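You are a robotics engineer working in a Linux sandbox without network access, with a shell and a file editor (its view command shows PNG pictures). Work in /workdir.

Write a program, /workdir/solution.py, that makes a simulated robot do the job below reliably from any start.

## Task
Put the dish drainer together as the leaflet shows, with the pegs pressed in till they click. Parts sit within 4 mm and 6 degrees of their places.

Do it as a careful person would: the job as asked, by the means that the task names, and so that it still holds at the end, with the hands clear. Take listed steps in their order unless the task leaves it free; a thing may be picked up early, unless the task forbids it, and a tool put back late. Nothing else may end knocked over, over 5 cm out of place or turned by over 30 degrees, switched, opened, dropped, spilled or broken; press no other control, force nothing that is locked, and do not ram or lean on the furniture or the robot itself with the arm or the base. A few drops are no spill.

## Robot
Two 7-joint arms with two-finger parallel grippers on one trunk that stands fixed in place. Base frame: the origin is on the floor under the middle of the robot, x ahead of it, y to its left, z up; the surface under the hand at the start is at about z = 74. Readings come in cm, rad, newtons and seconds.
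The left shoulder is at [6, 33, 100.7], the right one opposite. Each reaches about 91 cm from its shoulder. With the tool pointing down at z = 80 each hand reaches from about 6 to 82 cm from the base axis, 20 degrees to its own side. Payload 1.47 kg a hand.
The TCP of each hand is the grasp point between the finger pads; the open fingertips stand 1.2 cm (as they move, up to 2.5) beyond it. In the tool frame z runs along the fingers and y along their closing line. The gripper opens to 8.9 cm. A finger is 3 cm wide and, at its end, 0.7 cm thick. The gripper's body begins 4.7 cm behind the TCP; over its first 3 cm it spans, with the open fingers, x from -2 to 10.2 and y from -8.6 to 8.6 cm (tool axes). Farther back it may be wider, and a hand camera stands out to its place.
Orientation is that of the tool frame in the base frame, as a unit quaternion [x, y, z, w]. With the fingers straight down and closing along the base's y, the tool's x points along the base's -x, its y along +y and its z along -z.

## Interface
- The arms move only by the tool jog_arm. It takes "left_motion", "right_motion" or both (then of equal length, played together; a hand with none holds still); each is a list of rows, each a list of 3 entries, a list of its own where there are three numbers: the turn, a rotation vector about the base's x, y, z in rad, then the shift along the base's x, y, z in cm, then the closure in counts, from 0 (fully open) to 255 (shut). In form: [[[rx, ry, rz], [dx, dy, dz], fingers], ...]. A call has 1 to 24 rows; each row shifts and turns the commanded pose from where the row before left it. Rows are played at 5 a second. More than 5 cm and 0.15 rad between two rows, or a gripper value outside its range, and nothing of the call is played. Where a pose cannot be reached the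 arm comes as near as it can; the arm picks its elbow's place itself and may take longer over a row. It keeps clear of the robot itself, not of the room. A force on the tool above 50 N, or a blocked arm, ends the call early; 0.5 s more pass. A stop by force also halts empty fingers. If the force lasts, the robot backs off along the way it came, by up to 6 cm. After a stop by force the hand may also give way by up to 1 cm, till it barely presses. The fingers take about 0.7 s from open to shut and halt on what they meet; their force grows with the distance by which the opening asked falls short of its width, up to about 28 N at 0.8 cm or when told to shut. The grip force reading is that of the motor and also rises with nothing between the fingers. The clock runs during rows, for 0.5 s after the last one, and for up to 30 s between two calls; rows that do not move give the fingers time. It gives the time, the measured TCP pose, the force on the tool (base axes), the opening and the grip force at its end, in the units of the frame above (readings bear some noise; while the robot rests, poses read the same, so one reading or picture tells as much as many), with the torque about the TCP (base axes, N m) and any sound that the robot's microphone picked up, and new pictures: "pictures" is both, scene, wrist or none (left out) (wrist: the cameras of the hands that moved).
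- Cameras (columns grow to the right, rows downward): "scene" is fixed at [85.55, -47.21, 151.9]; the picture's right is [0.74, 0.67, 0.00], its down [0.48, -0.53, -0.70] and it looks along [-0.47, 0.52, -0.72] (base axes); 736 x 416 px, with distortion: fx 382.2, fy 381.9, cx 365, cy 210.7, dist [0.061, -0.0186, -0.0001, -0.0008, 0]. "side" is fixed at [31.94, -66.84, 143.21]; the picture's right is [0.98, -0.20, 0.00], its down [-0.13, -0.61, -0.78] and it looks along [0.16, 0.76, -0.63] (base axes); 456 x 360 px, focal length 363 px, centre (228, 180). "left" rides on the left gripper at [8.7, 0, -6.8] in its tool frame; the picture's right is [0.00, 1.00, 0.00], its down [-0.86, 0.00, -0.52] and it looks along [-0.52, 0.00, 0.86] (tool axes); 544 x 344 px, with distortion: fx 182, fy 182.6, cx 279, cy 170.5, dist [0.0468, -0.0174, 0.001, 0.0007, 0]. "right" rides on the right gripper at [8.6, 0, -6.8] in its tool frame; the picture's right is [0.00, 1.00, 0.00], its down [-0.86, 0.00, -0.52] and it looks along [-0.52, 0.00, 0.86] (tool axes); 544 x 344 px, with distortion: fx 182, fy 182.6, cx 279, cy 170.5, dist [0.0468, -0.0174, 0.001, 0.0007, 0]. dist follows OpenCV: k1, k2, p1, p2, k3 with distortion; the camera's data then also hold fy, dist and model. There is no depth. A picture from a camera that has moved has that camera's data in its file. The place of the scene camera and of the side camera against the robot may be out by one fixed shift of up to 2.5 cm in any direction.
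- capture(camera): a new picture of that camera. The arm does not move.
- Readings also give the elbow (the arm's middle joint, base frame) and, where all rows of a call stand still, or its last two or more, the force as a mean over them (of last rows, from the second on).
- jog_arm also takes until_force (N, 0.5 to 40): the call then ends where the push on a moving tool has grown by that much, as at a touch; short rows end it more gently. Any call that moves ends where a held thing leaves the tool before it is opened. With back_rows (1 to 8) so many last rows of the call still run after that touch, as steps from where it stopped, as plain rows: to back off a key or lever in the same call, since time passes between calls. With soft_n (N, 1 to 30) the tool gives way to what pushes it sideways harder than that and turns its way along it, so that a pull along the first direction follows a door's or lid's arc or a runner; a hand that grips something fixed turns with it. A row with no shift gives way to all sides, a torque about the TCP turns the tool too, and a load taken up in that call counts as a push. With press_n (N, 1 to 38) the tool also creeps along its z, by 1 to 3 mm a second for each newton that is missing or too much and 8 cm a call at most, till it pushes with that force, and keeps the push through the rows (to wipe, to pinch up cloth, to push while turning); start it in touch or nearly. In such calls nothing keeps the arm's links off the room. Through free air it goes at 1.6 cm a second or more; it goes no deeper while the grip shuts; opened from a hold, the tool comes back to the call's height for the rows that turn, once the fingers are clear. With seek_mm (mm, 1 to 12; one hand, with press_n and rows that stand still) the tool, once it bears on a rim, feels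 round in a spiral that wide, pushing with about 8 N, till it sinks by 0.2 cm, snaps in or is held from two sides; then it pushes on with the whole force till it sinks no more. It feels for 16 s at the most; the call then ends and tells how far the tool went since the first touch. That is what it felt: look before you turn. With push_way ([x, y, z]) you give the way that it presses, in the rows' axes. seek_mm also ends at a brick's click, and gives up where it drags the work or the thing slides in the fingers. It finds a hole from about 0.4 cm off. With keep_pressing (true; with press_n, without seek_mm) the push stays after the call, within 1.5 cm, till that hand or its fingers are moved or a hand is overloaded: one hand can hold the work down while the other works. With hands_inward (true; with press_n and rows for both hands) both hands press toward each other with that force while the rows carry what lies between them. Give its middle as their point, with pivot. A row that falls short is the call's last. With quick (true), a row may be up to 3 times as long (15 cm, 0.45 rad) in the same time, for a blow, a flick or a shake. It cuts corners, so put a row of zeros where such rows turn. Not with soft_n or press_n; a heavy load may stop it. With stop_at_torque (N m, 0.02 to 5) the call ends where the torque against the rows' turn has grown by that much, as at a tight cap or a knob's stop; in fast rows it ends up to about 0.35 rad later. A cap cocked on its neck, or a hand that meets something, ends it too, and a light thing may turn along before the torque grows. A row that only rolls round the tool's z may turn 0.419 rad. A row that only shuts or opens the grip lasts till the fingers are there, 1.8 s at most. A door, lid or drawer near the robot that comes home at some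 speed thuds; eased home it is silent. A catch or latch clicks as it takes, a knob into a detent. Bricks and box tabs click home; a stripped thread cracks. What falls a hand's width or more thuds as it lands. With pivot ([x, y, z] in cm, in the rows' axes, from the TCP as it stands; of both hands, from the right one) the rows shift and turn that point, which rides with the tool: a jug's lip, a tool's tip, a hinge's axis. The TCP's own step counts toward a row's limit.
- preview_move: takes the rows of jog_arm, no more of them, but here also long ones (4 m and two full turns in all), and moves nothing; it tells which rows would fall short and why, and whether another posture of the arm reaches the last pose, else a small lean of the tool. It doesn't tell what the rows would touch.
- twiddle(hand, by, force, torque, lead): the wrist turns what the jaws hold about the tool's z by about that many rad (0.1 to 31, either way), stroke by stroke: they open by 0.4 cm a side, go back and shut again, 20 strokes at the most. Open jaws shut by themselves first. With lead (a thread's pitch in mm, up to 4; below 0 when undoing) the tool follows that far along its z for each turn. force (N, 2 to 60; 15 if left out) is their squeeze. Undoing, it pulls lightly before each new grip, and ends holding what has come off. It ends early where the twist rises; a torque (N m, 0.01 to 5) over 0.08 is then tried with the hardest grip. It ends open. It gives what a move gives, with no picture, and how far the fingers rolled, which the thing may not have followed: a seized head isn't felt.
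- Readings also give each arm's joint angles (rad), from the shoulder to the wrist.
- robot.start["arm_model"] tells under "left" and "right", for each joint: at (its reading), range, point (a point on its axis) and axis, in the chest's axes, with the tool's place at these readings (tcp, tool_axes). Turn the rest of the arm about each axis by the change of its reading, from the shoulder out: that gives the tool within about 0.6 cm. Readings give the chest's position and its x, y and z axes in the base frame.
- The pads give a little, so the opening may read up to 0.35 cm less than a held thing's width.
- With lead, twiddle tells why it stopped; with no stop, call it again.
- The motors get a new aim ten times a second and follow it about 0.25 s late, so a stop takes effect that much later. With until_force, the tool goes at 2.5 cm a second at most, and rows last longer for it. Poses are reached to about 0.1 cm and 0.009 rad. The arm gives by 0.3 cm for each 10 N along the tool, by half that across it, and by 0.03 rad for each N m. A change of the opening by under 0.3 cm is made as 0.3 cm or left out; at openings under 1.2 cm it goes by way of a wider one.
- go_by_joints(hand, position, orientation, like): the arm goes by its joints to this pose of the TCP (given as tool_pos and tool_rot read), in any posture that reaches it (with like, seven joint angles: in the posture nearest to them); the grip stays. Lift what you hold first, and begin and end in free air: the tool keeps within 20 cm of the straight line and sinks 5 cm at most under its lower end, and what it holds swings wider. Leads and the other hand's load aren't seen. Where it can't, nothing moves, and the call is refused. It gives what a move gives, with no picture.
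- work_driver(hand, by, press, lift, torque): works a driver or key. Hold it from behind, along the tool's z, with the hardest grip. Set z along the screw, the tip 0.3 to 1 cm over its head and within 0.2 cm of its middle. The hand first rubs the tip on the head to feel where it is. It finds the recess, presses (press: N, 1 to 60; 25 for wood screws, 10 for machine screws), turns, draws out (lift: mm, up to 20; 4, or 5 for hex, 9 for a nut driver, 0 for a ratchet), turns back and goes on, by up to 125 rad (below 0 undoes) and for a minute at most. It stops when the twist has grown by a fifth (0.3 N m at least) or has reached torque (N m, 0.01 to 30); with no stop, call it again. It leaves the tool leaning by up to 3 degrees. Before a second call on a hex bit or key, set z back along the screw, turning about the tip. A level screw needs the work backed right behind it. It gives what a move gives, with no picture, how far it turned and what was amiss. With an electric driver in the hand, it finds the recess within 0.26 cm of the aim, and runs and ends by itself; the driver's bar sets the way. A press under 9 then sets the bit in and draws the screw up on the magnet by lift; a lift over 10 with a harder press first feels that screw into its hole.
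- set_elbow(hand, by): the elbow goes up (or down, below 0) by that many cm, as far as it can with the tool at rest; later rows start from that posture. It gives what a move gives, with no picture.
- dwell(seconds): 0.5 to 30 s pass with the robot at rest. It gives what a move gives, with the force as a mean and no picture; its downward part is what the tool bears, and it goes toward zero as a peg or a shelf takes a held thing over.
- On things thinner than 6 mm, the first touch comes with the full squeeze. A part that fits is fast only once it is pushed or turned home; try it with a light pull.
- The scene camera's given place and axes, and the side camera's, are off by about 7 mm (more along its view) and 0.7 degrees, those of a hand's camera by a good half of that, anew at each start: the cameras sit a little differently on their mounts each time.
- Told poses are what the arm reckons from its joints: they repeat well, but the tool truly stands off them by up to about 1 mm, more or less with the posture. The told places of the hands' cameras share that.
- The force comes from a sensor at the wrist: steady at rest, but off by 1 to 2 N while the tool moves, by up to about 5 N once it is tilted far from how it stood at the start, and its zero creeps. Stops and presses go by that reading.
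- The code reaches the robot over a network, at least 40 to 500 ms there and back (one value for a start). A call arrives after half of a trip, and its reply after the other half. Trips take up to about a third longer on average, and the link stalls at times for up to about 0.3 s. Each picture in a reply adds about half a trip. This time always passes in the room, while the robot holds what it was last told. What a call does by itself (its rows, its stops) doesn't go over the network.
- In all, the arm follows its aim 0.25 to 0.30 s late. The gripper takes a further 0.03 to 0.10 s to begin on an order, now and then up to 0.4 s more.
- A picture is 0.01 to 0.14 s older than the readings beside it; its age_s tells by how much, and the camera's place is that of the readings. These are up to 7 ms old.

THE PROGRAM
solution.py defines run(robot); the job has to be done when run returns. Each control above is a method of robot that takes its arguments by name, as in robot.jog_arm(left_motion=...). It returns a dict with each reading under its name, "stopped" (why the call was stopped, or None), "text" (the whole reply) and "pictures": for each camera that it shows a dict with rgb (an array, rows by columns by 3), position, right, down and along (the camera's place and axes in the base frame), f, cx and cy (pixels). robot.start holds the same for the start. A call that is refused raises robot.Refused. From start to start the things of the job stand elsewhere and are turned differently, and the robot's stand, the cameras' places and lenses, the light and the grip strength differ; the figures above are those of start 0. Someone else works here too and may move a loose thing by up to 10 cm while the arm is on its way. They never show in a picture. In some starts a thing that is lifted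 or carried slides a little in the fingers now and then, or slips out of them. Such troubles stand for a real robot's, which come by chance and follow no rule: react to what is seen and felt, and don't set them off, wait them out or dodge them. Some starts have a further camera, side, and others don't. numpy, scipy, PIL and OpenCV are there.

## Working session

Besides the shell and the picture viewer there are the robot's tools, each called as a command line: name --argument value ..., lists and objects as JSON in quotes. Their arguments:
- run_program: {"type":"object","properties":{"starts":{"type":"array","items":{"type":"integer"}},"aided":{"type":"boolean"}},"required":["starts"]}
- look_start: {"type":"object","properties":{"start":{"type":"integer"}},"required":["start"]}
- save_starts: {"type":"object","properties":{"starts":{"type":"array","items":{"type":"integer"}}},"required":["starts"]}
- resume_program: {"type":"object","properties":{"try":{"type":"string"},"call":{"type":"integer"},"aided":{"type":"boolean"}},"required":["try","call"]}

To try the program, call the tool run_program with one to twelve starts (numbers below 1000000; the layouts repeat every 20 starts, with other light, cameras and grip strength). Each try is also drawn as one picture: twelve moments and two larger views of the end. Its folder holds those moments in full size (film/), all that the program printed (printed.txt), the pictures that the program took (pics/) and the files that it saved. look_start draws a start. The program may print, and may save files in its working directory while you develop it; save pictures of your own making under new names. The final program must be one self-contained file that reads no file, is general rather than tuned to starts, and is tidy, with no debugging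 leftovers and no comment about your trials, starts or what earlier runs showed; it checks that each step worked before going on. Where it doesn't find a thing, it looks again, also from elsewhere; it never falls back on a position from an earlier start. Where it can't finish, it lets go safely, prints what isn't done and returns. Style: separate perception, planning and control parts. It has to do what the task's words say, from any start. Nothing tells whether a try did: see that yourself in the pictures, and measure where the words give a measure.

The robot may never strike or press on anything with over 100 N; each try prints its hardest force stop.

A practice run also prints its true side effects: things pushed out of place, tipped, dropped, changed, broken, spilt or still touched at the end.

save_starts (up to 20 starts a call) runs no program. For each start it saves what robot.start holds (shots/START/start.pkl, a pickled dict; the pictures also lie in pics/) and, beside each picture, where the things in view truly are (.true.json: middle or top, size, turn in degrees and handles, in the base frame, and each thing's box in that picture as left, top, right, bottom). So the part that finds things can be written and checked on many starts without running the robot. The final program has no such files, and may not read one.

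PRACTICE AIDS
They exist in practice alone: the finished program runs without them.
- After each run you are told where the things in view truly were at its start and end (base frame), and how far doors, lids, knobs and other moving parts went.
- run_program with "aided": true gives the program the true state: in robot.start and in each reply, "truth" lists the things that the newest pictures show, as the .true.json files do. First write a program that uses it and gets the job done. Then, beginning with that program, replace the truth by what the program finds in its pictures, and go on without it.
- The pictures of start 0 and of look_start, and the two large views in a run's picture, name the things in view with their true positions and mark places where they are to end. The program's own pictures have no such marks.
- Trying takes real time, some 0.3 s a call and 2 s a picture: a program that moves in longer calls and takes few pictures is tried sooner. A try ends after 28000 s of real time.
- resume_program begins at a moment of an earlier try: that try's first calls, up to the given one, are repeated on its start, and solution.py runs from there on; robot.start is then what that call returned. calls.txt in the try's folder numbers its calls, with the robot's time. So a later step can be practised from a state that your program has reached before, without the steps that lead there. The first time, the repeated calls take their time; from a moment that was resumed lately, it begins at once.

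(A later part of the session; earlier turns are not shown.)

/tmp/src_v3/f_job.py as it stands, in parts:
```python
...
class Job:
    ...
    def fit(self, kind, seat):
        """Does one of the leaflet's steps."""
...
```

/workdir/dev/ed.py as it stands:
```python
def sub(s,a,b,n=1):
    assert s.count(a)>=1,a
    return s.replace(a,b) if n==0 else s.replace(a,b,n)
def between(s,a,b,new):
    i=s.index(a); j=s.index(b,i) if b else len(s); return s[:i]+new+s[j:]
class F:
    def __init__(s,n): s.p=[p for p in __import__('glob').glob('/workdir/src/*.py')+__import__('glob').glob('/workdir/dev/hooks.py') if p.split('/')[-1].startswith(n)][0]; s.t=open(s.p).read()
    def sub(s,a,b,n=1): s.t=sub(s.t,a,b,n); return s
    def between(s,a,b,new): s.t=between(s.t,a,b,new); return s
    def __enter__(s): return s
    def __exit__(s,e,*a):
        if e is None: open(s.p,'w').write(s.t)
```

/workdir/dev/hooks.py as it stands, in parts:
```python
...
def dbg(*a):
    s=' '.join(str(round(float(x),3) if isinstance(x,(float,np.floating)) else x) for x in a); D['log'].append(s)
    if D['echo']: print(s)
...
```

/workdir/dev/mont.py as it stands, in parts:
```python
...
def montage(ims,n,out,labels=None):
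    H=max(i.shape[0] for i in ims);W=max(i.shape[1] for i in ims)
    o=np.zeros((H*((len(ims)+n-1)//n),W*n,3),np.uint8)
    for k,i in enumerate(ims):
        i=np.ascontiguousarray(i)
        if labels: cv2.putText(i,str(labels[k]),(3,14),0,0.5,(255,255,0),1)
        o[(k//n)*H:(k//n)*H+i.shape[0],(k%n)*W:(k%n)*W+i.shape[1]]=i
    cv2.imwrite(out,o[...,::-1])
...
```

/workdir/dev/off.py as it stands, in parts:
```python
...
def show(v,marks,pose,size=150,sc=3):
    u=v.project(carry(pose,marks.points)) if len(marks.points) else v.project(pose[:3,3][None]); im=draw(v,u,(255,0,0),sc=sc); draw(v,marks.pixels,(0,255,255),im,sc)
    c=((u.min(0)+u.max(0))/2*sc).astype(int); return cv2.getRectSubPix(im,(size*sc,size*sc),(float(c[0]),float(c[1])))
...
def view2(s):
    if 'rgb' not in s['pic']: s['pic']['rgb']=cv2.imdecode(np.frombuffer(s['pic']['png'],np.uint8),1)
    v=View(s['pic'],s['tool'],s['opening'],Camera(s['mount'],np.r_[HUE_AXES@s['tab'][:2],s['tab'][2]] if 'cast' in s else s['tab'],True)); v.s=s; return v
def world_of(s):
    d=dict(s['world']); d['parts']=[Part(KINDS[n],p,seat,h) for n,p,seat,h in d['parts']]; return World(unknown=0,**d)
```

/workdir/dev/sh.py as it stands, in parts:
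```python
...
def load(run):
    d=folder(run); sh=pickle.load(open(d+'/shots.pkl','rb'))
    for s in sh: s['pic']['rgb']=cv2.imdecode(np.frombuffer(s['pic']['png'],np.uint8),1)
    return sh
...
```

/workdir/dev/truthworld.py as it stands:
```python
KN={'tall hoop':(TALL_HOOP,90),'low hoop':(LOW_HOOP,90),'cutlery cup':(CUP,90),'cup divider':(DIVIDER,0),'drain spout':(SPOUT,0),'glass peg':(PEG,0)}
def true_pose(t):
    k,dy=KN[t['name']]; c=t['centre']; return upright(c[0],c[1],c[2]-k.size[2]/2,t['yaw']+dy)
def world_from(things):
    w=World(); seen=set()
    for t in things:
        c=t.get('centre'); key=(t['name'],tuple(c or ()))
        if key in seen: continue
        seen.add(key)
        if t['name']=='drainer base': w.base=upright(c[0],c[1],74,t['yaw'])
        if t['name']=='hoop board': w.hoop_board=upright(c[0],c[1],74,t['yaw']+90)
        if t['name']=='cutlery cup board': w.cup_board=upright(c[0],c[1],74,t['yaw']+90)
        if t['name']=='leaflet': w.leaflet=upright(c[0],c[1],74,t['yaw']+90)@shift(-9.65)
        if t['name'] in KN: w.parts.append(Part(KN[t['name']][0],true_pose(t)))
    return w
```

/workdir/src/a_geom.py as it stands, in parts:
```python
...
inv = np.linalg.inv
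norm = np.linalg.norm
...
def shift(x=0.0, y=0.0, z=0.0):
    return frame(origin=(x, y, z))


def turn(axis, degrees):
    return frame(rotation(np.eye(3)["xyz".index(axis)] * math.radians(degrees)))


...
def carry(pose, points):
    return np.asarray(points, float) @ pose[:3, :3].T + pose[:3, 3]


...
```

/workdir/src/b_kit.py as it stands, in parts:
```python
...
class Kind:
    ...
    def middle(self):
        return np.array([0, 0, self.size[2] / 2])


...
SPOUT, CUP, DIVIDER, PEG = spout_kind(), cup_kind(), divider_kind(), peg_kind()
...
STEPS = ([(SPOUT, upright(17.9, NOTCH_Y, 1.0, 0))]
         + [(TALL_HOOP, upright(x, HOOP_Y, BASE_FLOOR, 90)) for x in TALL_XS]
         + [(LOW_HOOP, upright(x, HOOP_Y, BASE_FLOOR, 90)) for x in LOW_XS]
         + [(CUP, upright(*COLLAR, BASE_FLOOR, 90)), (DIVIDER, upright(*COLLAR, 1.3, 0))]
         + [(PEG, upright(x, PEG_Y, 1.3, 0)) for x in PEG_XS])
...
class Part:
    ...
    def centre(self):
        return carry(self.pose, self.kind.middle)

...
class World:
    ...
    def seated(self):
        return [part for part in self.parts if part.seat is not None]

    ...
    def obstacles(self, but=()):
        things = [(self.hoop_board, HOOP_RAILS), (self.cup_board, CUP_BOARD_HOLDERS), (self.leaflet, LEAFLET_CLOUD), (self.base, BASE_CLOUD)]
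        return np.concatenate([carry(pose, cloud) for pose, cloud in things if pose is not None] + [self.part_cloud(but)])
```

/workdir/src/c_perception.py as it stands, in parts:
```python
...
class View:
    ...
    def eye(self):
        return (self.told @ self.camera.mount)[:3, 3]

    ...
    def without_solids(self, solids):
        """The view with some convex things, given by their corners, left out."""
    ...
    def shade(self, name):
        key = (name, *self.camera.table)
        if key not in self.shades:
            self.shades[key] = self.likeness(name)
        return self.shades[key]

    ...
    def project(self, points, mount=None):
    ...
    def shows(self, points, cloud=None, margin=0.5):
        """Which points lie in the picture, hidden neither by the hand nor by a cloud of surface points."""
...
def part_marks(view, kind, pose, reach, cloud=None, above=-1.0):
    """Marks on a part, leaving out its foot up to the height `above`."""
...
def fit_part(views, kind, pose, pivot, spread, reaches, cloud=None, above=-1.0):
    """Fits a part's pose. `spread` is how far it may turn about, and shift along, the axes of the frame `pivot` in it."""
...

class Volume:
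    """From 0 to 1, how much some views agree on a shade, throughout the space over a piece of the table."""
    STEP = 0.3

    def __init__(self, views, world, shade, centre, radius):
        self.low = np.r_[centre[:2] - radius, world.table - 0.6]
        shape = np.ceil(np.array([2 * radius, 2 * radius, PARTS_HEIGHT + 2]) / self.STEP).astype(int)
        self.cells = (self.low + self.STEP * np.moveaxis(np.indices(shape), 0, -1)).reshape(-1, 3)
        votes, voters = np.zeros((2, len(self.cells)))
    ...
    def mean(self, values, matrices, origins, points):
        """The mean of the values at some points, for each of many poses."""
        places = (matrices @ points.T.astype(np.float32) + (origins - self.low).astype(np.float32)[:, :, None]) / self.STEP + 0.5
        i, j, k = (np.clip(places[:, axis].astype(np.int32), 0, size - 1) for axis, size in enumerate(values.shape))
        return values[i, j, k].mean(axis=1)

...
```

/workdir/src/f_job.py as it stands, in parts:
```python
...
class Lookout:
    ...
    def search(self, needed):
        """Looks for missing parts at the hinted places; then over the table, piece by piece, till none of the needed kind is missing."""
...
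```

View /tmp/a.png

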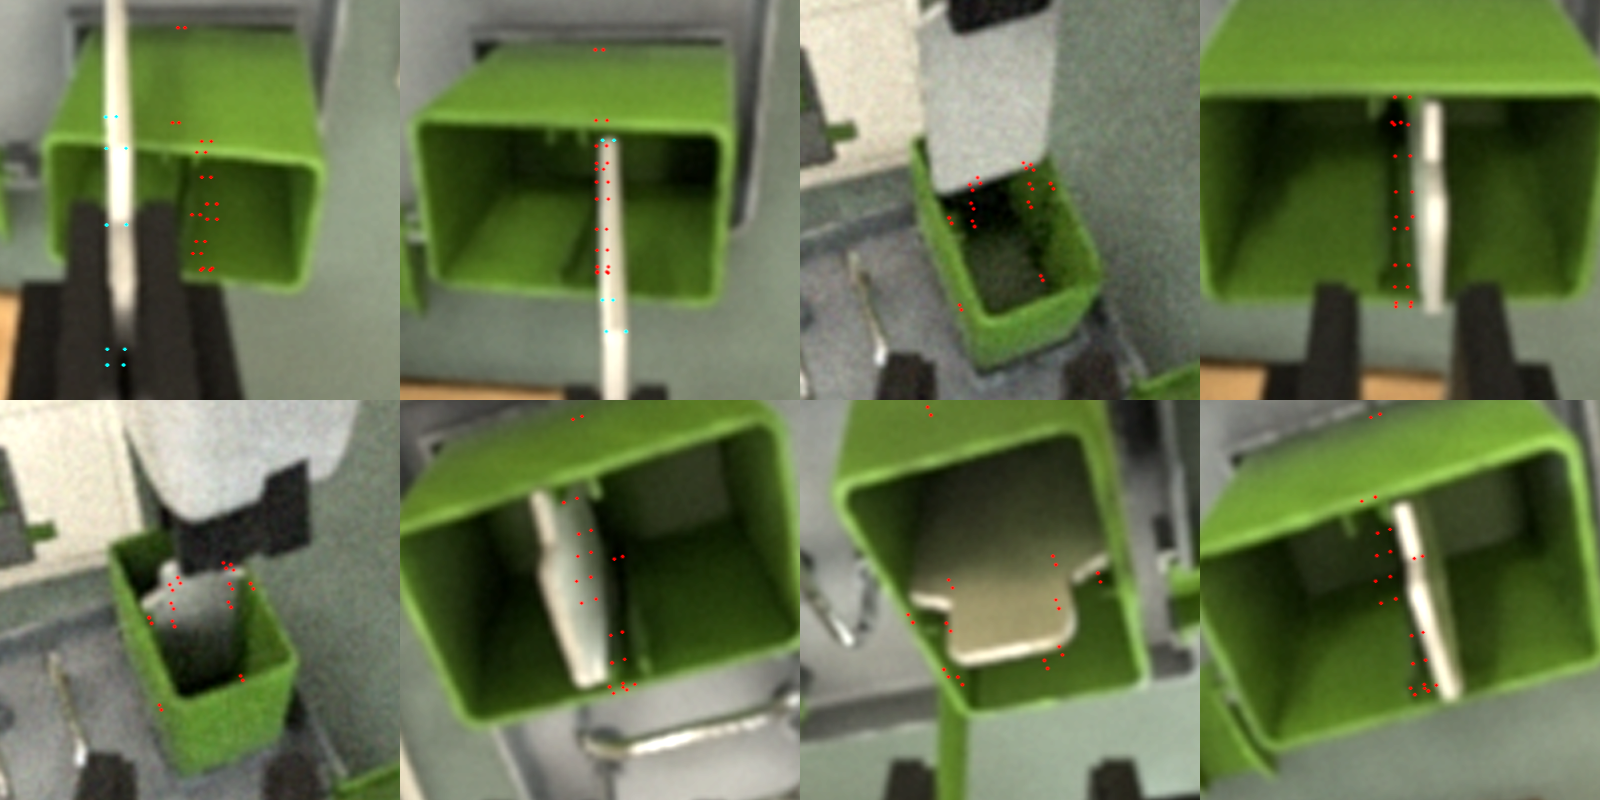

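```bash
cd /workdir; grep -n go_by runs/030_start17/calls.txt | head -5 | cut -c1-200; grep -c UNTWISTED runs/030*/log.txt; grep -h -i 'refus' runs/030_start17/printed.txt runs/030_start17/log.txt | head -3; grep -h 'stands.*hoop end' runs/02[25]*/log.txt | sed 's/.*end [0-9]* [0-9]* //' | awk '{print}' | python3 -c "
import sys,re
for l in sys.stdin:
    n=[float(x) for x in re.findall(r'-?\d+\.?\d*(?:e-?\d+)?',l)]
    if len(n)>=9 and (abs(n[1])>0.13 or n[7]>1): print('fit y %.2f true y %.2f tilt %d/%.1f'%(n[1],n[1]+n[4],n[7],n[8]),end=' | ')
"; echo; grep -h 'stands.*hoop end' runs/030*/log.txt | awk -F'[][]' '{split($2,a," "); printf "%s ",a[2]}'
cd dev; export OMP_NUM_THREADS=1; cat > s4.py <<'E'
from off import *
for d in sorted(glob.glob('/workdir/runs/02[25]*/shots.pkl')+glob.glob('/workdir/runs/030*/shots.pkl')):
    sh=pickle.load(open(d,'rb'))
    g=[s for s in sh if re.match('8div_R*(hover|near)',s['tag']) and s['kind']=='divider'][:2]
    if len(g)<2: continue
    w=world_of(g[1]); cup=[p for p in w.seated() if p.kind is CUP][0]; out=[]
    for gg in (g[:1],g[1:],g):
        vs=[view2(s).without_solids([carry(s['tool']@s['held'],p) for p in DIVIDER.pieces]) for s in gg]
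        f=fit_part(vs,CUP,cup.pose,np.eye(4),(0.003,0.003,0.01,0.1,0.1,0.05),(0.4,0.25),w.obstacles([cup]),2.0)
        r=inv(cup.pose)@f.pose; out.append(f"{f.matched}/{f.sought} {carry(r,(0,0,8))[:2].round(2)}")
    t=[t for t in g[1]['truth'] if t['name']=='cutlery cup']
    print(d.split('/')[-2],*out,'T',carry(inv(cup.pose),t[0]['centre'])[:2].round(2) if t else '')
E
python3 s4.py
```

```text
699:699 1118.4 s go_by_joints
711:711 1141.4 s go_by_joints
719:719 1155.8 s go_by_joints
727:727 1169.7 s go_by_joints
735:735 1183.1 s go_by_joints
runs/030_start10/log.txt:0
runs/030_start11/log.txt:0
runs/030_start12/log.txt:0
runs/030_start13/log.txt:0
runs/030_start14/log.txt:1
runs/030_start15/log.txt:0
runs/030_start16/log.txt:18
runs/030_start17/log.txt:29
runs/030_start18/log.txt:0
runs/030_start19/log.txt:0
fit y -0.18 true y -0.06 tilt 4/3.5 | fit y 0.18 true y 0.20 tilt 2/1.8 | 
0.02 -0.02 0.03 0.01 -0.02 -0.01 -0.01 0.02 0.01 0.01 0.02 0.02 -0.02 0. 0.03 -0. -0.01 0.02 -0.07 -0.03 -0.01 -0.01 -0.01 -0.05 0.05 -0. 0.02 -0.03 0. 0.02 -0.36 -0.03 -0.08 -0.05 -0.06 -0.05 0.02 0.04 0.02 0. 0. -0.03 0. -0.02 0.02 0.02 0.02 0.02 0.03 -0. -0.02 -0.02 -0.03 -0.04 022_start104 34/38 [-0.    0.06] 33/55 [ 0.08 -0.02] 60/94 [ 0.04 -0.  ] T [ 0.06 -0.09]
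022_start105 27/37 [-0.01  0.17] 38/55 [-0.    0.15] 66/92 [0.   0.17] T [ 0.05 -0.15]
022_start128 31/36 [-0.11  0.12] 50/56 [-0.15  0.2 ] 86/94 [-0.15  0.19] T [0.06 0.09]
022_start145 32/37 [0.09 0.08] 41/56 [0.12 0.05] 72/93 [0.11 0.07] T [ 0.29 -0.12]
022_start169 33/38 [0.02 0.17] 45/56 [0.11 0.21] 74/94 [0.05 0.22] T [-0.01 -0.03]
022_start23 70/80 [0.06 0.1 ] 45/54 [-0.02 -0.01] 105/134 [0.03 0.1 ] T [-0.2  0.1]
022_start41 40/52 [ 0.06 -0.04] 44/55 [ 0.   -0.02] 79/107 [ 0.01 -0.04] T [-0.08 -0.12]
022_start81 42/50 [-0.05 -0.13] 40/54 [-0.07  0.  ] 79/105 [-0.08 -0.02] T [-0.1   0.08]
022_start86 54/80 [-0.01  0.02] 49/55 [ 0.24 -0.18] 83/134 [ 0.15 -0.03] T [0.13 0.02]
025_start109 30/37 [0.03 0.16] 47/56 [0.15 0.1 ] 82/94 [0.13 0.11] T [0.05 0.09]
025_start125 34/38 [-0.12  0.19] 48/56 [-0.15  0.12] 84/94 [-0.15  0.13] T [-0.12 -0.07]
025_start146 71/80 [-0.13  0.02] 37/56 [-0.01 -0.08] 111/136 [-0.12 -0.01] T [-0.06  0.1 ]
025_start22 33/37 [ 0.04 -0.02] 45/55 [ 0.11 -0.08] 76/91 [ 0.09 -0.07] T [ 0.03 -0.02]
025_start41 38/52 [ 0.02 -0.13] 43/55 [-0.05  0.09] 69/107 [-0.05  0.08] T [-0.19  0.04]
025_start63 73/80 [-0.09  0.01] 49/56 [ 0.12 -0.14] 105/135 [-0.09 -0.03] T [-0.16 -0.02]
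025_start89 30/39 [-0.02  0.18] 41/56 [0.18 0.17] 69/95 [0.08 0.17] T [0.09 0.05]
030_start10 29/39 [0.14 0.04] 37/56 [0.02 0.13] 71/95 [0.08 0.13] T 
030_start11 33/37 [ 0.08 -0.17] 42/56 [ 0.1  -0.05] 72/93 [ 0.09 -0.06] T 
030_start12 61/64 [-0.15  0.01] 46/56 [ 0.06 -0.11] 102/120 [-0.13 -0.02] T 
030_start13 36/37 [-0.02 -0.03] 47/57 [-0.14 -0.03] 76/94 [-0.06 -0.03] T 
030_start14 62/80 [0.18 0.04] 44/56 [0.06 0.09] 95/135 [0.16 0.05] T 
030_start15 31/38 [-0.09  0.06] 32/55 [-0.03  0.07] 67/93 [-0.08  0.08] T 
030_start16 7/35 [-0.05  0.06] 22/56 [-0.15  0.01] 28/91 [-0.15  0.01] T 
030_start18 31/37 [-0.01  0.06] 36/55 [-0.    0.02] 68/93 [-0.01  0.06] T 
030_start19 30/36 [-0.02 -0.  ] 32/54 [-0.06  0.11] 63/92 [-0.04  0.03] T 
```

```bash
cd /workdir; sed -n '/== 7cup/,/== 8div/p' runs/030_start16/log.txt | cut -c1-200; grep 'end\|again' runs/030_start16/log.txt | head -14 | cut -c1-100; cd dev; export OMP_NUM_THREADS=1; cat > s3.py <<'E'
from off import *
sh=load('30.16')
g=[s for s in sh if s['tag'] in('8div_hover','8div_near','7cup_out')][:5]
ims=[]
for s in g:
    v=view2(s); w=world_of(s); pose=w.base@STEPS[7][1]
    m=part_marks(v,CUP,pose,0.5,None,2.0)
    ims.append(show(v,m,pose,130,3))
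    u=v.project(carry(pose,CUP.middle[None]))[0]
    ims.append(cv2.resize(cv2.getRectSubPix(np.dstack([v.shade('green')*255]*3).astype(np.uint8),(130,130),(float(u[0]),float(u[1]))),None,fx=3,fy=3))
    print(s['tag'],s['hand'],s['tab'])
montage(ims[::2]+ims[1::2],len(g),'/tmp/a.png')
E
python3 s3.py
```

```text
== 7cup_ right cost 0.0 lean 8 w 5.6 at [0.  0.  7.8] fitting True aside False t 538.1 call 350
 part see 164 218 [ 0.01 -0.05  0.17] T-
   latest 29 30
 part pre 238 298 [ 0.02 -0.    0.01] T-
   latest 41 60
 part at 297 369 [0.01 0.01 0.04] T-
   latest 40 45
 grip 5.59 27.5 [-0.1  0.3 -0.4]
 held lift 5.59 prior T- 50/57 -> T-
 base hover 69 71 [ 0.14  0.04 -0.02] -0.15 [0.   0.05 0.02 0.07] 
 held hover 5.59 prior T- 46/57 -> T-
 watcher (array([ 53.51,  11.7 , 101.48]), 37)
 base near 100 107 [-0.01  0.   -0.02] 0.07 [0.   0.03 0.02 0.04] 
  side base 24 28 [-0.03 -0.11  0.06] 
 held near 5.59 prior T- | 48/57 [ 0.01  0.03 -0.04] [-0.2 -0.3] | 105/119 [ 0.01  0.03 -0.04] [-0.2 -0.3] | 107/118 [ 0.01  0.02 -0.04] [-0.2 -0.3] -> T-
 in [0 0] [0.13 0.05 1.3 ] call 390
 in seek [ 0.17 -0.13  0.82] call 391
 in push [ 0.09 -0.09  0.53] call 392
  side base 23 26 [ 0.01 -0.11  0.05] 
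 stands cup out 46 109 [-0.34 -0.12  0.24] T-
 stands cup again 147 216 [-0.36 -0.05  0.4 ] T-
== 8div_ right cost 0.0 lean 0 w 0.3 at [ 0.   0.  10.3] fitting True aside False t 646.9 call 410
 stands tall hoop again 102 138 [0.05 0.02 0.13] T-
 stands cup again 147 216 [-0.36 -0.05  0.4 ] T-
 base end 169 224 [-0.14  0.01  0.05] 0.12 [0.   0.02 0.02 0.03] 
 stands spout end 168 235 [-0.06 -0.03 -0.15] T-
 stands tall hoop end 127 148 [0.03 0.02 0.1 ] T-
 stands tall hoop end 109 145 [-0.02  0.04  0.1 ] T-
 stands tall hoop end 113 147 [0.03 0.02 0.13] T-
 stands tall hoop end 137 175 [-0.02  0.    0.09] T-
 stands low hoop end 89 109 [0.02 0.   0.03] T-
 stands low hoop end 94 111 [ 0.06 -0.03  0.08] T-
 stands cup end 162 224 [ 0.03 -0.03  0.04] T-
 stands divider end 59 123 [ 0.09 -0.1   0.31] T-
 stands divider again 108 115 [-0.29 -0.49  0.01] T-
TROUBLE 11peg_again the divider isn't in its seat call 581
7cup_out right [0.142 0.081 4.599]
7cup_out left [0.145 0.057 4.534]
8div_hover right [0.142 0.081 4.599]
8div_near right [0.142 0.081 4.599]
8div_near left [0.145 0.057 4.534]
```

View /tmp/a.png

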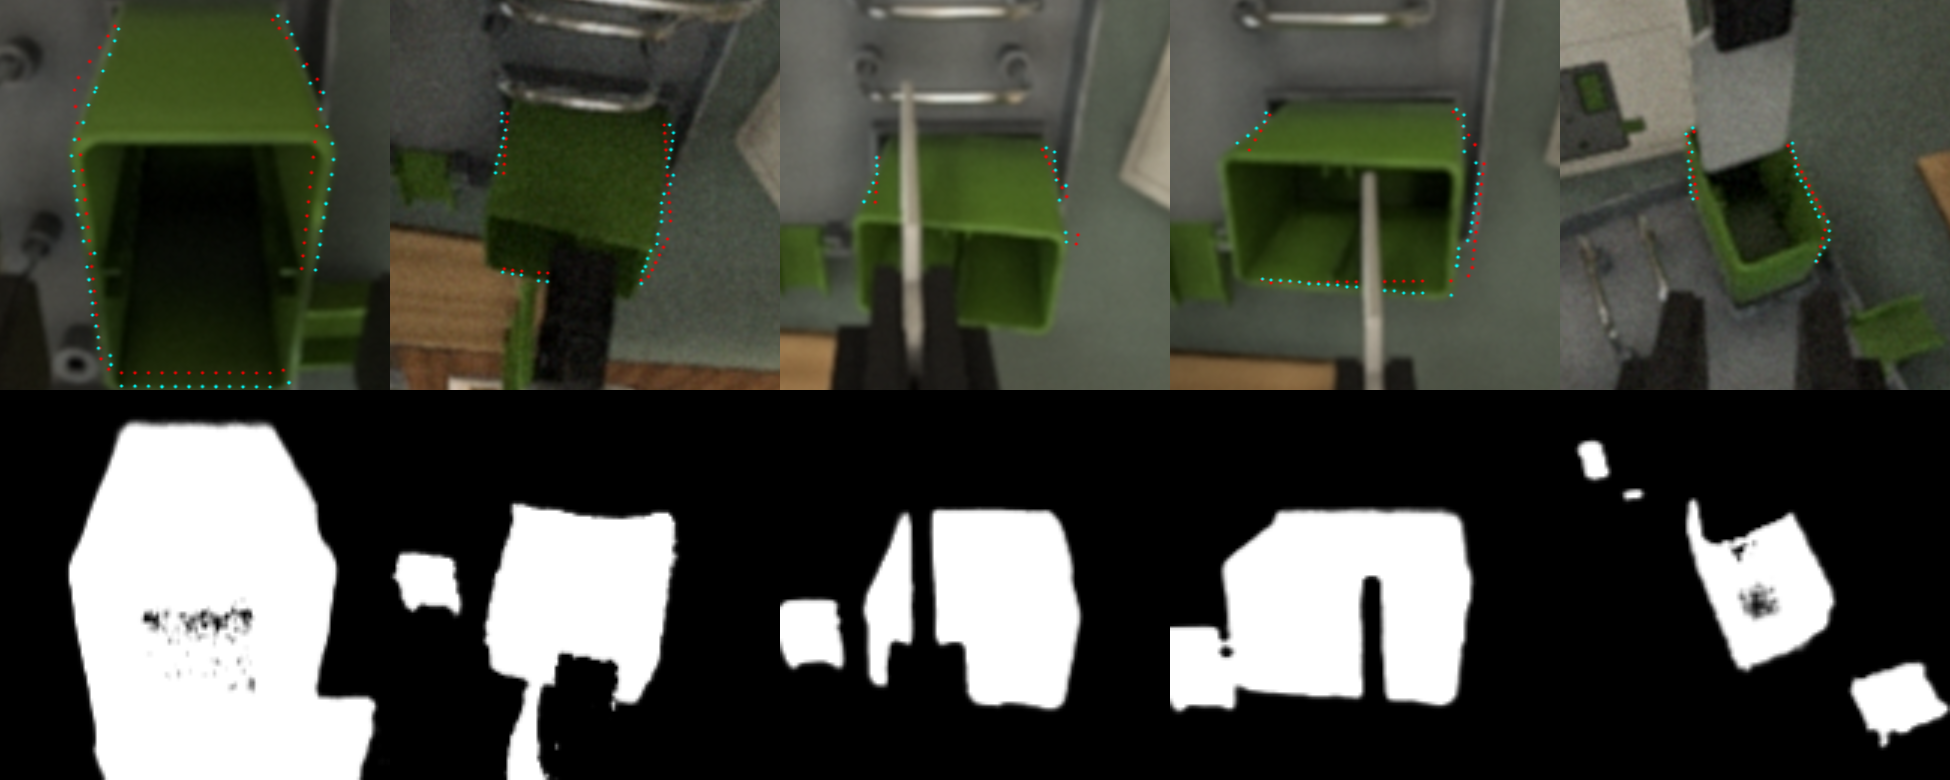

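```bash
cd /workdir; for d in runs/02[257]_* runs/030*; do echo -n "${d:5} "; sed -n '/== 7cup/,/== 8div/p' $d/log.txt | grep '^ in \|stands cup' | sed 's/call.*//; s/  */ /g; s/stands cup//; s/ in / /; s/T d.*tilt/tilt/; s/T-//' | head -7 | tr '\n' ' ' | cut -c1-210; echo; done | grep -v '^[0-9_a-z]* $' | grep .; python3 - <<'E'
import glob,re,collections
H=collections.defaultdict(list)
for f in glob.glob('/workdir/runs/02[257]_*/log.txt')+glob.glob('/workdir/runs/030*/log.txt'):
    last=None
    for l in open(f):
        if l.startswith(' in ') and 'holder' not in l and 'slot' not in l: last=[float(x) for x in re.findall(r'\[([^\]]*)\]',l)[-1].split()]
        m=re.match(r' stands (.*) out (\d+) (\d+) \[([^\]]*)\]',l)
        if m and last: H[m[1]].append((last[2],float(m[4].split()[2]))); last=None
for k,v in H.items(): print(k,len(v),'in',sorted(x for x,_ in v)[-8:],sorted(x for x,_ in v)[:3],'seen',sorted(x for _,x in v)[-6:])
E
```

```text
022_start104  [0 0] [0. 0.04 1.48]   seek [ 0.12 -0.26 0.04]    out 71 110 [ 0.04 -0.12 -0.09] tilt=0/0.7 
022_start105  [0 0] [-0.02 0.03 1.44]   seek [-0.01 -0.06 0.02]    out 88 109 [ 0.02 -0.11 0.1 ] tilt=0/0.1 
022_start125  [0 0] [0.05 0.02 1.59]   seek [ 0.09 -0.23 0.15]    out 88 109 [ 0.03 -0.1 -0.01] tilt=0/0.4 
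022_start128  [0 0] [ 0.12 -0.05 1.5 ]   seek [-0.14 -0.04 0.12]    out 87 108 [0.02 0.02 0.03] tilt=0/0.5 
022_start145  [0 0] [-0.03 0.06 1.5 ]   seek [ 0.3 -0.28 0.08]    out 88 109 [ 0.05 -0.11 0.15] tilt=0/0.2 
022_start169  [0 0] [0.02 0.07 0.11]    out 92 102 [-0.01 0.1 0.1 ] tilt=0/0.1 
022_start23  [0 0] [-0.07 -0. 0.12]    out 77 109 [-0.12 -0.01 0.17] tilt=0/0.6 
022_start41  [0 0] [-0. 0.03 0.03]    out 93 101 [ 0.1 0.02 -0.01] tilt=0/0.3 
022_start81  [0 0] [ 0.05 -0.02 1.42]   seek [-0.23 0.1 0.11]    out 89 101 [0. 0.08 0.12] tilt=0/0.2 
022_start86  [0 0] [-0.01 -0.02 1.43]   seek [ 0.08 -0.07 0.03]    out 90 102 [ 0.09 -0.1 -0.17] tilt=0/0.7 
025_start109  [0 0] [0.11 0.01 0.16]    out 75 102 [ 0.09 -0.01 0.07] tilt=0/0.5 
025_start125  [0 0] [ 0.05 -0.05 1.5 ]   seek [ 0.19 -0.52 0.91]   push [ 0.29 -0.45 0.9 ]   [0.15 0. ] [ 0.12 -0.01 1.59]   [-0.15 0. ] [-0.16 0.06 1.57]   [0. 0.15] [-0.06 0.12 1.6 ]   [-0. -0.15] [-0.02 -0.13 1.37]  
025_start146  [0 0] [-0.06 -0.07 0.14]    out 71 102 [-0.02 -0.06 -0.03] tilt=0/0.4 
025_start22  [0 0] [-0. 0.01 1.6 ]   seek [ 0.19 -0.27 0.21]   push [ 0.2 -0.27 0.19]    out 75 109 [ 0.12 -0.2 0.1 ] tilt=0/0.2 
025_start41  [0 0] [-0.06 0.11 0.09]    out 91 101 [0.06 0.07 0.12] tilt=0/0.3 
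025_start63  [0 0] [0.01 0.04 1.51]   seek [-0. -0.13 0.09]    out 88 109 [-0.08 -0.1 0.24] tilt=0/0.3 
025_start89  [0 0] [0.04 0.07 0.08]    out 78 102 [ 0.03 0.01 -0.04] tilt=0/0.6 
027_start20  [0 0] [-0.01 -0.07 0.01]    out 92 107 [ 0.08 -0.02 -0.01] tilt=0/0.5 
027_start21  [0 0] [ 0.08 -0.05 0.15]    out 85 109 [0.05 0.03 0.07] tilt=0/0.3 
027_start47  [0 0] [-0.02 -0.05 0.19]    out 80 109 [-0.03 -0.01 0.07] tilt=0/0.4 
030_start10  [0 0] [-0.01 0.03 1.59]   seek [ 0. -0.1 0.13]    out 89 101 [0.05 0.04 0.19]  
030_start11  [0 0] [-0.1 -0.01 1.33]   seek [ 0.14 -0.01 -0.04]    out 86 108 [ 0.07 -0.01 -0.12]  
030_start12  [0 0] [-0.06 -0.01 0.15]    out 85 109 [ 0. 0.03 -0.03]  
030_start13  [0 0] [-0.06 -0.04 1.44]   seek [-0.15 0.36 0.03]    out 88 109 [-0.1 0.2 0.09]  
030_start14  [0 0] [-0.07 0.05 1.38]   seek [0.37 0.21 0.15]    out 87 105 [0.17 0.11 0.02]  
030_start15  [0 0] [-0.01 -0.05 0.08]    out 86 109 [ 0.03 -0.03 -0.11]  
030_start16  [0 0] [0.13 0.05 1.3 ]   seek [ 0.17 -0.13 0.82]   push [ 0.09 -0.09 0.53]    out 46 109 [-0.34 -0.12 0.24]    again 147 216 [-0.36 -0.05 0.4 ]  
030_start18  [0 0] [0.04 0.05 1.37]   seek [-0. -0.23 0.02]    out 76 108 [ 0.01 -0.13 0.03]  
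030_start19  [0 0] [ 0.03 -0.01 1.33]   seek [-0.19 -0.3 0.62]   push [-0.24 -0.24 0.56]   [0.15 0. ] [-0.03 0.21 1.51]   [-0.15 0. ] [ 0.01 -0.09 0.1 ]    out 82 101 [ 0.17 -0.11 -0.01]  
spout 32 in [0.09, 0.1, 0.1, 0.12, 0.14, 0.15, 0.16, 0.36] [-0.15, -0.11, -0.1] seen [-0.11, -0.11, -0.11, -0.11, -0.07, 0.0]
tall hoop 126 in [0.1, 0.1, 0.11, 0.11, 0.12, 0.15, 0.2, 0.35] [-0.46, -0.45, -0.33] seen [0.17, 0.22, 0.22, 0.22, 0.25, 0.35]
low hoop 62 in [0.06, 0.08, 0.09, 0.09, 0.1, 0.11, 0.13, 0.3] [-0.48, -0.45, -0.41] seen [0.06, 0.07, 0.09, 0.1, 0.12, 0.13]
cup 30 in [0.15, 0.15, 0.15, 0.16, 0.18, 0.19, 0.19, 0.53] [-0.04, 0.01, 0.02] seen [0.12, 0.15, 0.17, 0.19, 0.24, 0.24]
divider 28 in [0.07, 0.07, 0.09, 0.09, 0.14, 0.2, 0.21, 0.34] [-0.24, -0.12, -0.11] seen [0.1, 0.12, 0.12, 0.12, 0.17, 0.2]
peg 81 in [0.06, 0.06, 0.07, 0.07, 0.07, 0.08, 0.08, 0.09] [-0.5, -0.34, -0.29] seen [0.11, 0.13, 0.14, 0.16, 0.17, 0.25]
```

```bash
cd /workdir; PYTHONPATH=dev python3 - <<'E'
from ed import F
with F('c_') as f:
    f.sub('''class Volume:''','''def find_in_cup(views, cup, cloud):
    """The divider where it stands or leans in the cup, in the groove or beside it: a Fit, or None."""
    feet_and_tops = [(0, 0)] + [(side * foot, side * top) for side in (1, -1) for foot in (0.7, 2.4, 4.1) for top in (0.7, 2.4, 4.1)]
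    fits = [fit_part(views, DIVIDER, cup @ shift(foot, 0, 0.42) @ turn("y", math.degrees(math.atan2(top - foot, 9))) @ turn("z", 90),
                     shift(z=9), (0.06, 0.01, 0.05, 0.1, 0.5, 0.1), (0.9, 0.5, 0.25), cloud) for foot, top in feet_and_tops]
    best = max(fits, key=lambda fit: fit.matched * fit.share ** 3)
    dbg(' in cup', best.matched, best.sought, carry(inv(cup) @ best.pose, [(0, 0, 0), (0, 0, 9)]).ravel())  #DBG
    return best if best.share > 0.75 and best.matched > 50 else None


class Volume:''')
E
cd dev; export OMP_NUM_THREADS=1; cat > s5.py <<'E'
from off import *
def test(name,pat,n=6,m=4):
    sh=load(name); g=[s for s in sh if re.search(pat,s['tag']) and s['world']]
    k=0
    for i in range(0,len(g),n):
        gg=g[i:i+n]; w=world_of(gg[-1]); cup=[p for p in w.seated() if p.kind is CUP]
        if not cup or len(gg)<3: continue
        vs=[view2(s) for s in gg]
        if np.mean([v.shows(cup[0].centre[None])[0] and norm(v.eye-cup[0].centre)<40 for v in vs])<.6: continue
        print(name,gg[0]['tag'],gg[0]['call'],end=''); t=time.time(); find_in_cup(vs,cup[0].pose,w.obstacles([p for p in w.parts if p.kind is DIVIDER])); k+=1
        if k==m: break
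test('30.16','11peg_again',4); test('30.16','11peg_.*search'); test('30.16','7cup_again',4)
test('27.47','8div_.*search'); test('27.21','8div_.*search',6,3); test('29.47','search',6,3)
for s in (10,12,13,14,15): test(f'30.{s}','end')
E
python3 s5.py
```

```text
30.16 11peg_again 570 in cup 162 193 [ 0.112 -0.389  0.437  0.509 -0.351  9.428]
30.16 11peg_Rsearch 584 in cup 198 212 [ 0.618 -0.429  0.434  0.606 -0.348  9.433]
30.16 11peg_Rsearch 629 in cup 219 269 [ 0.592 -0.161  0.427  0.627 -0.109  9.427]
30.16 11peg_Rsearch 662 in cup 142 158 [0.706 0.098 0.631 0.717 0.062 9.631]
30.16 11peg_Rsearch 693 in cup 136 178 [ 0.767 -0.18   0.473  0.603 -0.239  9.471]
30.16 7cup_again 401 in cup 112 205 [-0.45  -0.139  0.848 -0.644 -0.054  9.846]
27.21 8div_Rsearch 909 in cup 91 156 [-4.352  0.048  1.263 -2.8    0.244 10.126]
29.47 Rsearch 248 in cup 108 183 [-4.293  0.285  0.268 -4.246  0.212  9.268]
29.47 RRsearch 450 in cup 103 172 [-4.335  0.25   0.161 -4.273  0.166  9.16 ]
30.10 11peg_end 623 in cup 167 185 [0.059 0.167 0.426 0.092 0.103 9.425]
30.12 11peg_end 730 in cup 190 218 [ 0.065  0.215  0.43   0.097 -0.077  9.425]
30.13 11peg_end 627 in cup 152 179 [-0.009 -0.197  0.456  0.028 -0.153  9.456]
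30.14 11peg_end 592 in cup 144 176 [-0.016  0.215  0.472 -0.017  0.139  9.471]
30.15 11peg_end 597 in cup 142 169 [ 0.019  0.171  0.266 -0.249  0.111  9.262]
```

```bash
cd /workdir; ls; ls src dev; wc -l src/*; cat build.sh
```

```text
build.sh
dev
pics
runs
shots
solution.py
src
start0
tr.py
dev:
b1.py
b2.py
b3.py
b4.py
ba0.py
c1.py
c2.py
callno.py
cover.py
ed.py
endtilt.py
exp1.py
exp2.py
exp3.py
exp4.py
exp5.py
exp6.py
fall.py
gen.py
hooks.py
idx.py
lg.sh
lib0.py
m1.py
mech.py
mkover.py
mksearch.py
mont.py
moved.py
o1.py
o2.py
o3.py
o4.py
o5.py
off.py
over.pkl
plotw.py
probe.py
q1.py
q2.py
q3.py
rect.py
s1.py
s2.py
s3.py
s4.py
s5.py
search.pkl
sh.py
t1.py
t2.py
t3.py
t4.py
t5.py
t6.py
t7.py
t8.py
t9.py
truthworld.py
w1.py
w2.py
w3.py
why.py

src:
a_geom.py
b_kit.py
c_perception.py
d_plan.py
e_control.py
f_job.py
   114 src/a_geom.py
   294 src/b_kit.py
   695 src/c_perception.py
   685 src/d_plan.py
   200 src/e_control.py
   605 src/f_job.py
  2593 total
#!/bin/bash
cd /workdir
if [ "$1" = final ]; then cat src/*.py | grep -v '#DBG' > solution.py; else cat src/*.py dev/truthworld.py $1 dev/hooks.py > solution.py; fi
python3 -c "import solution" && wc -l solution.py
```

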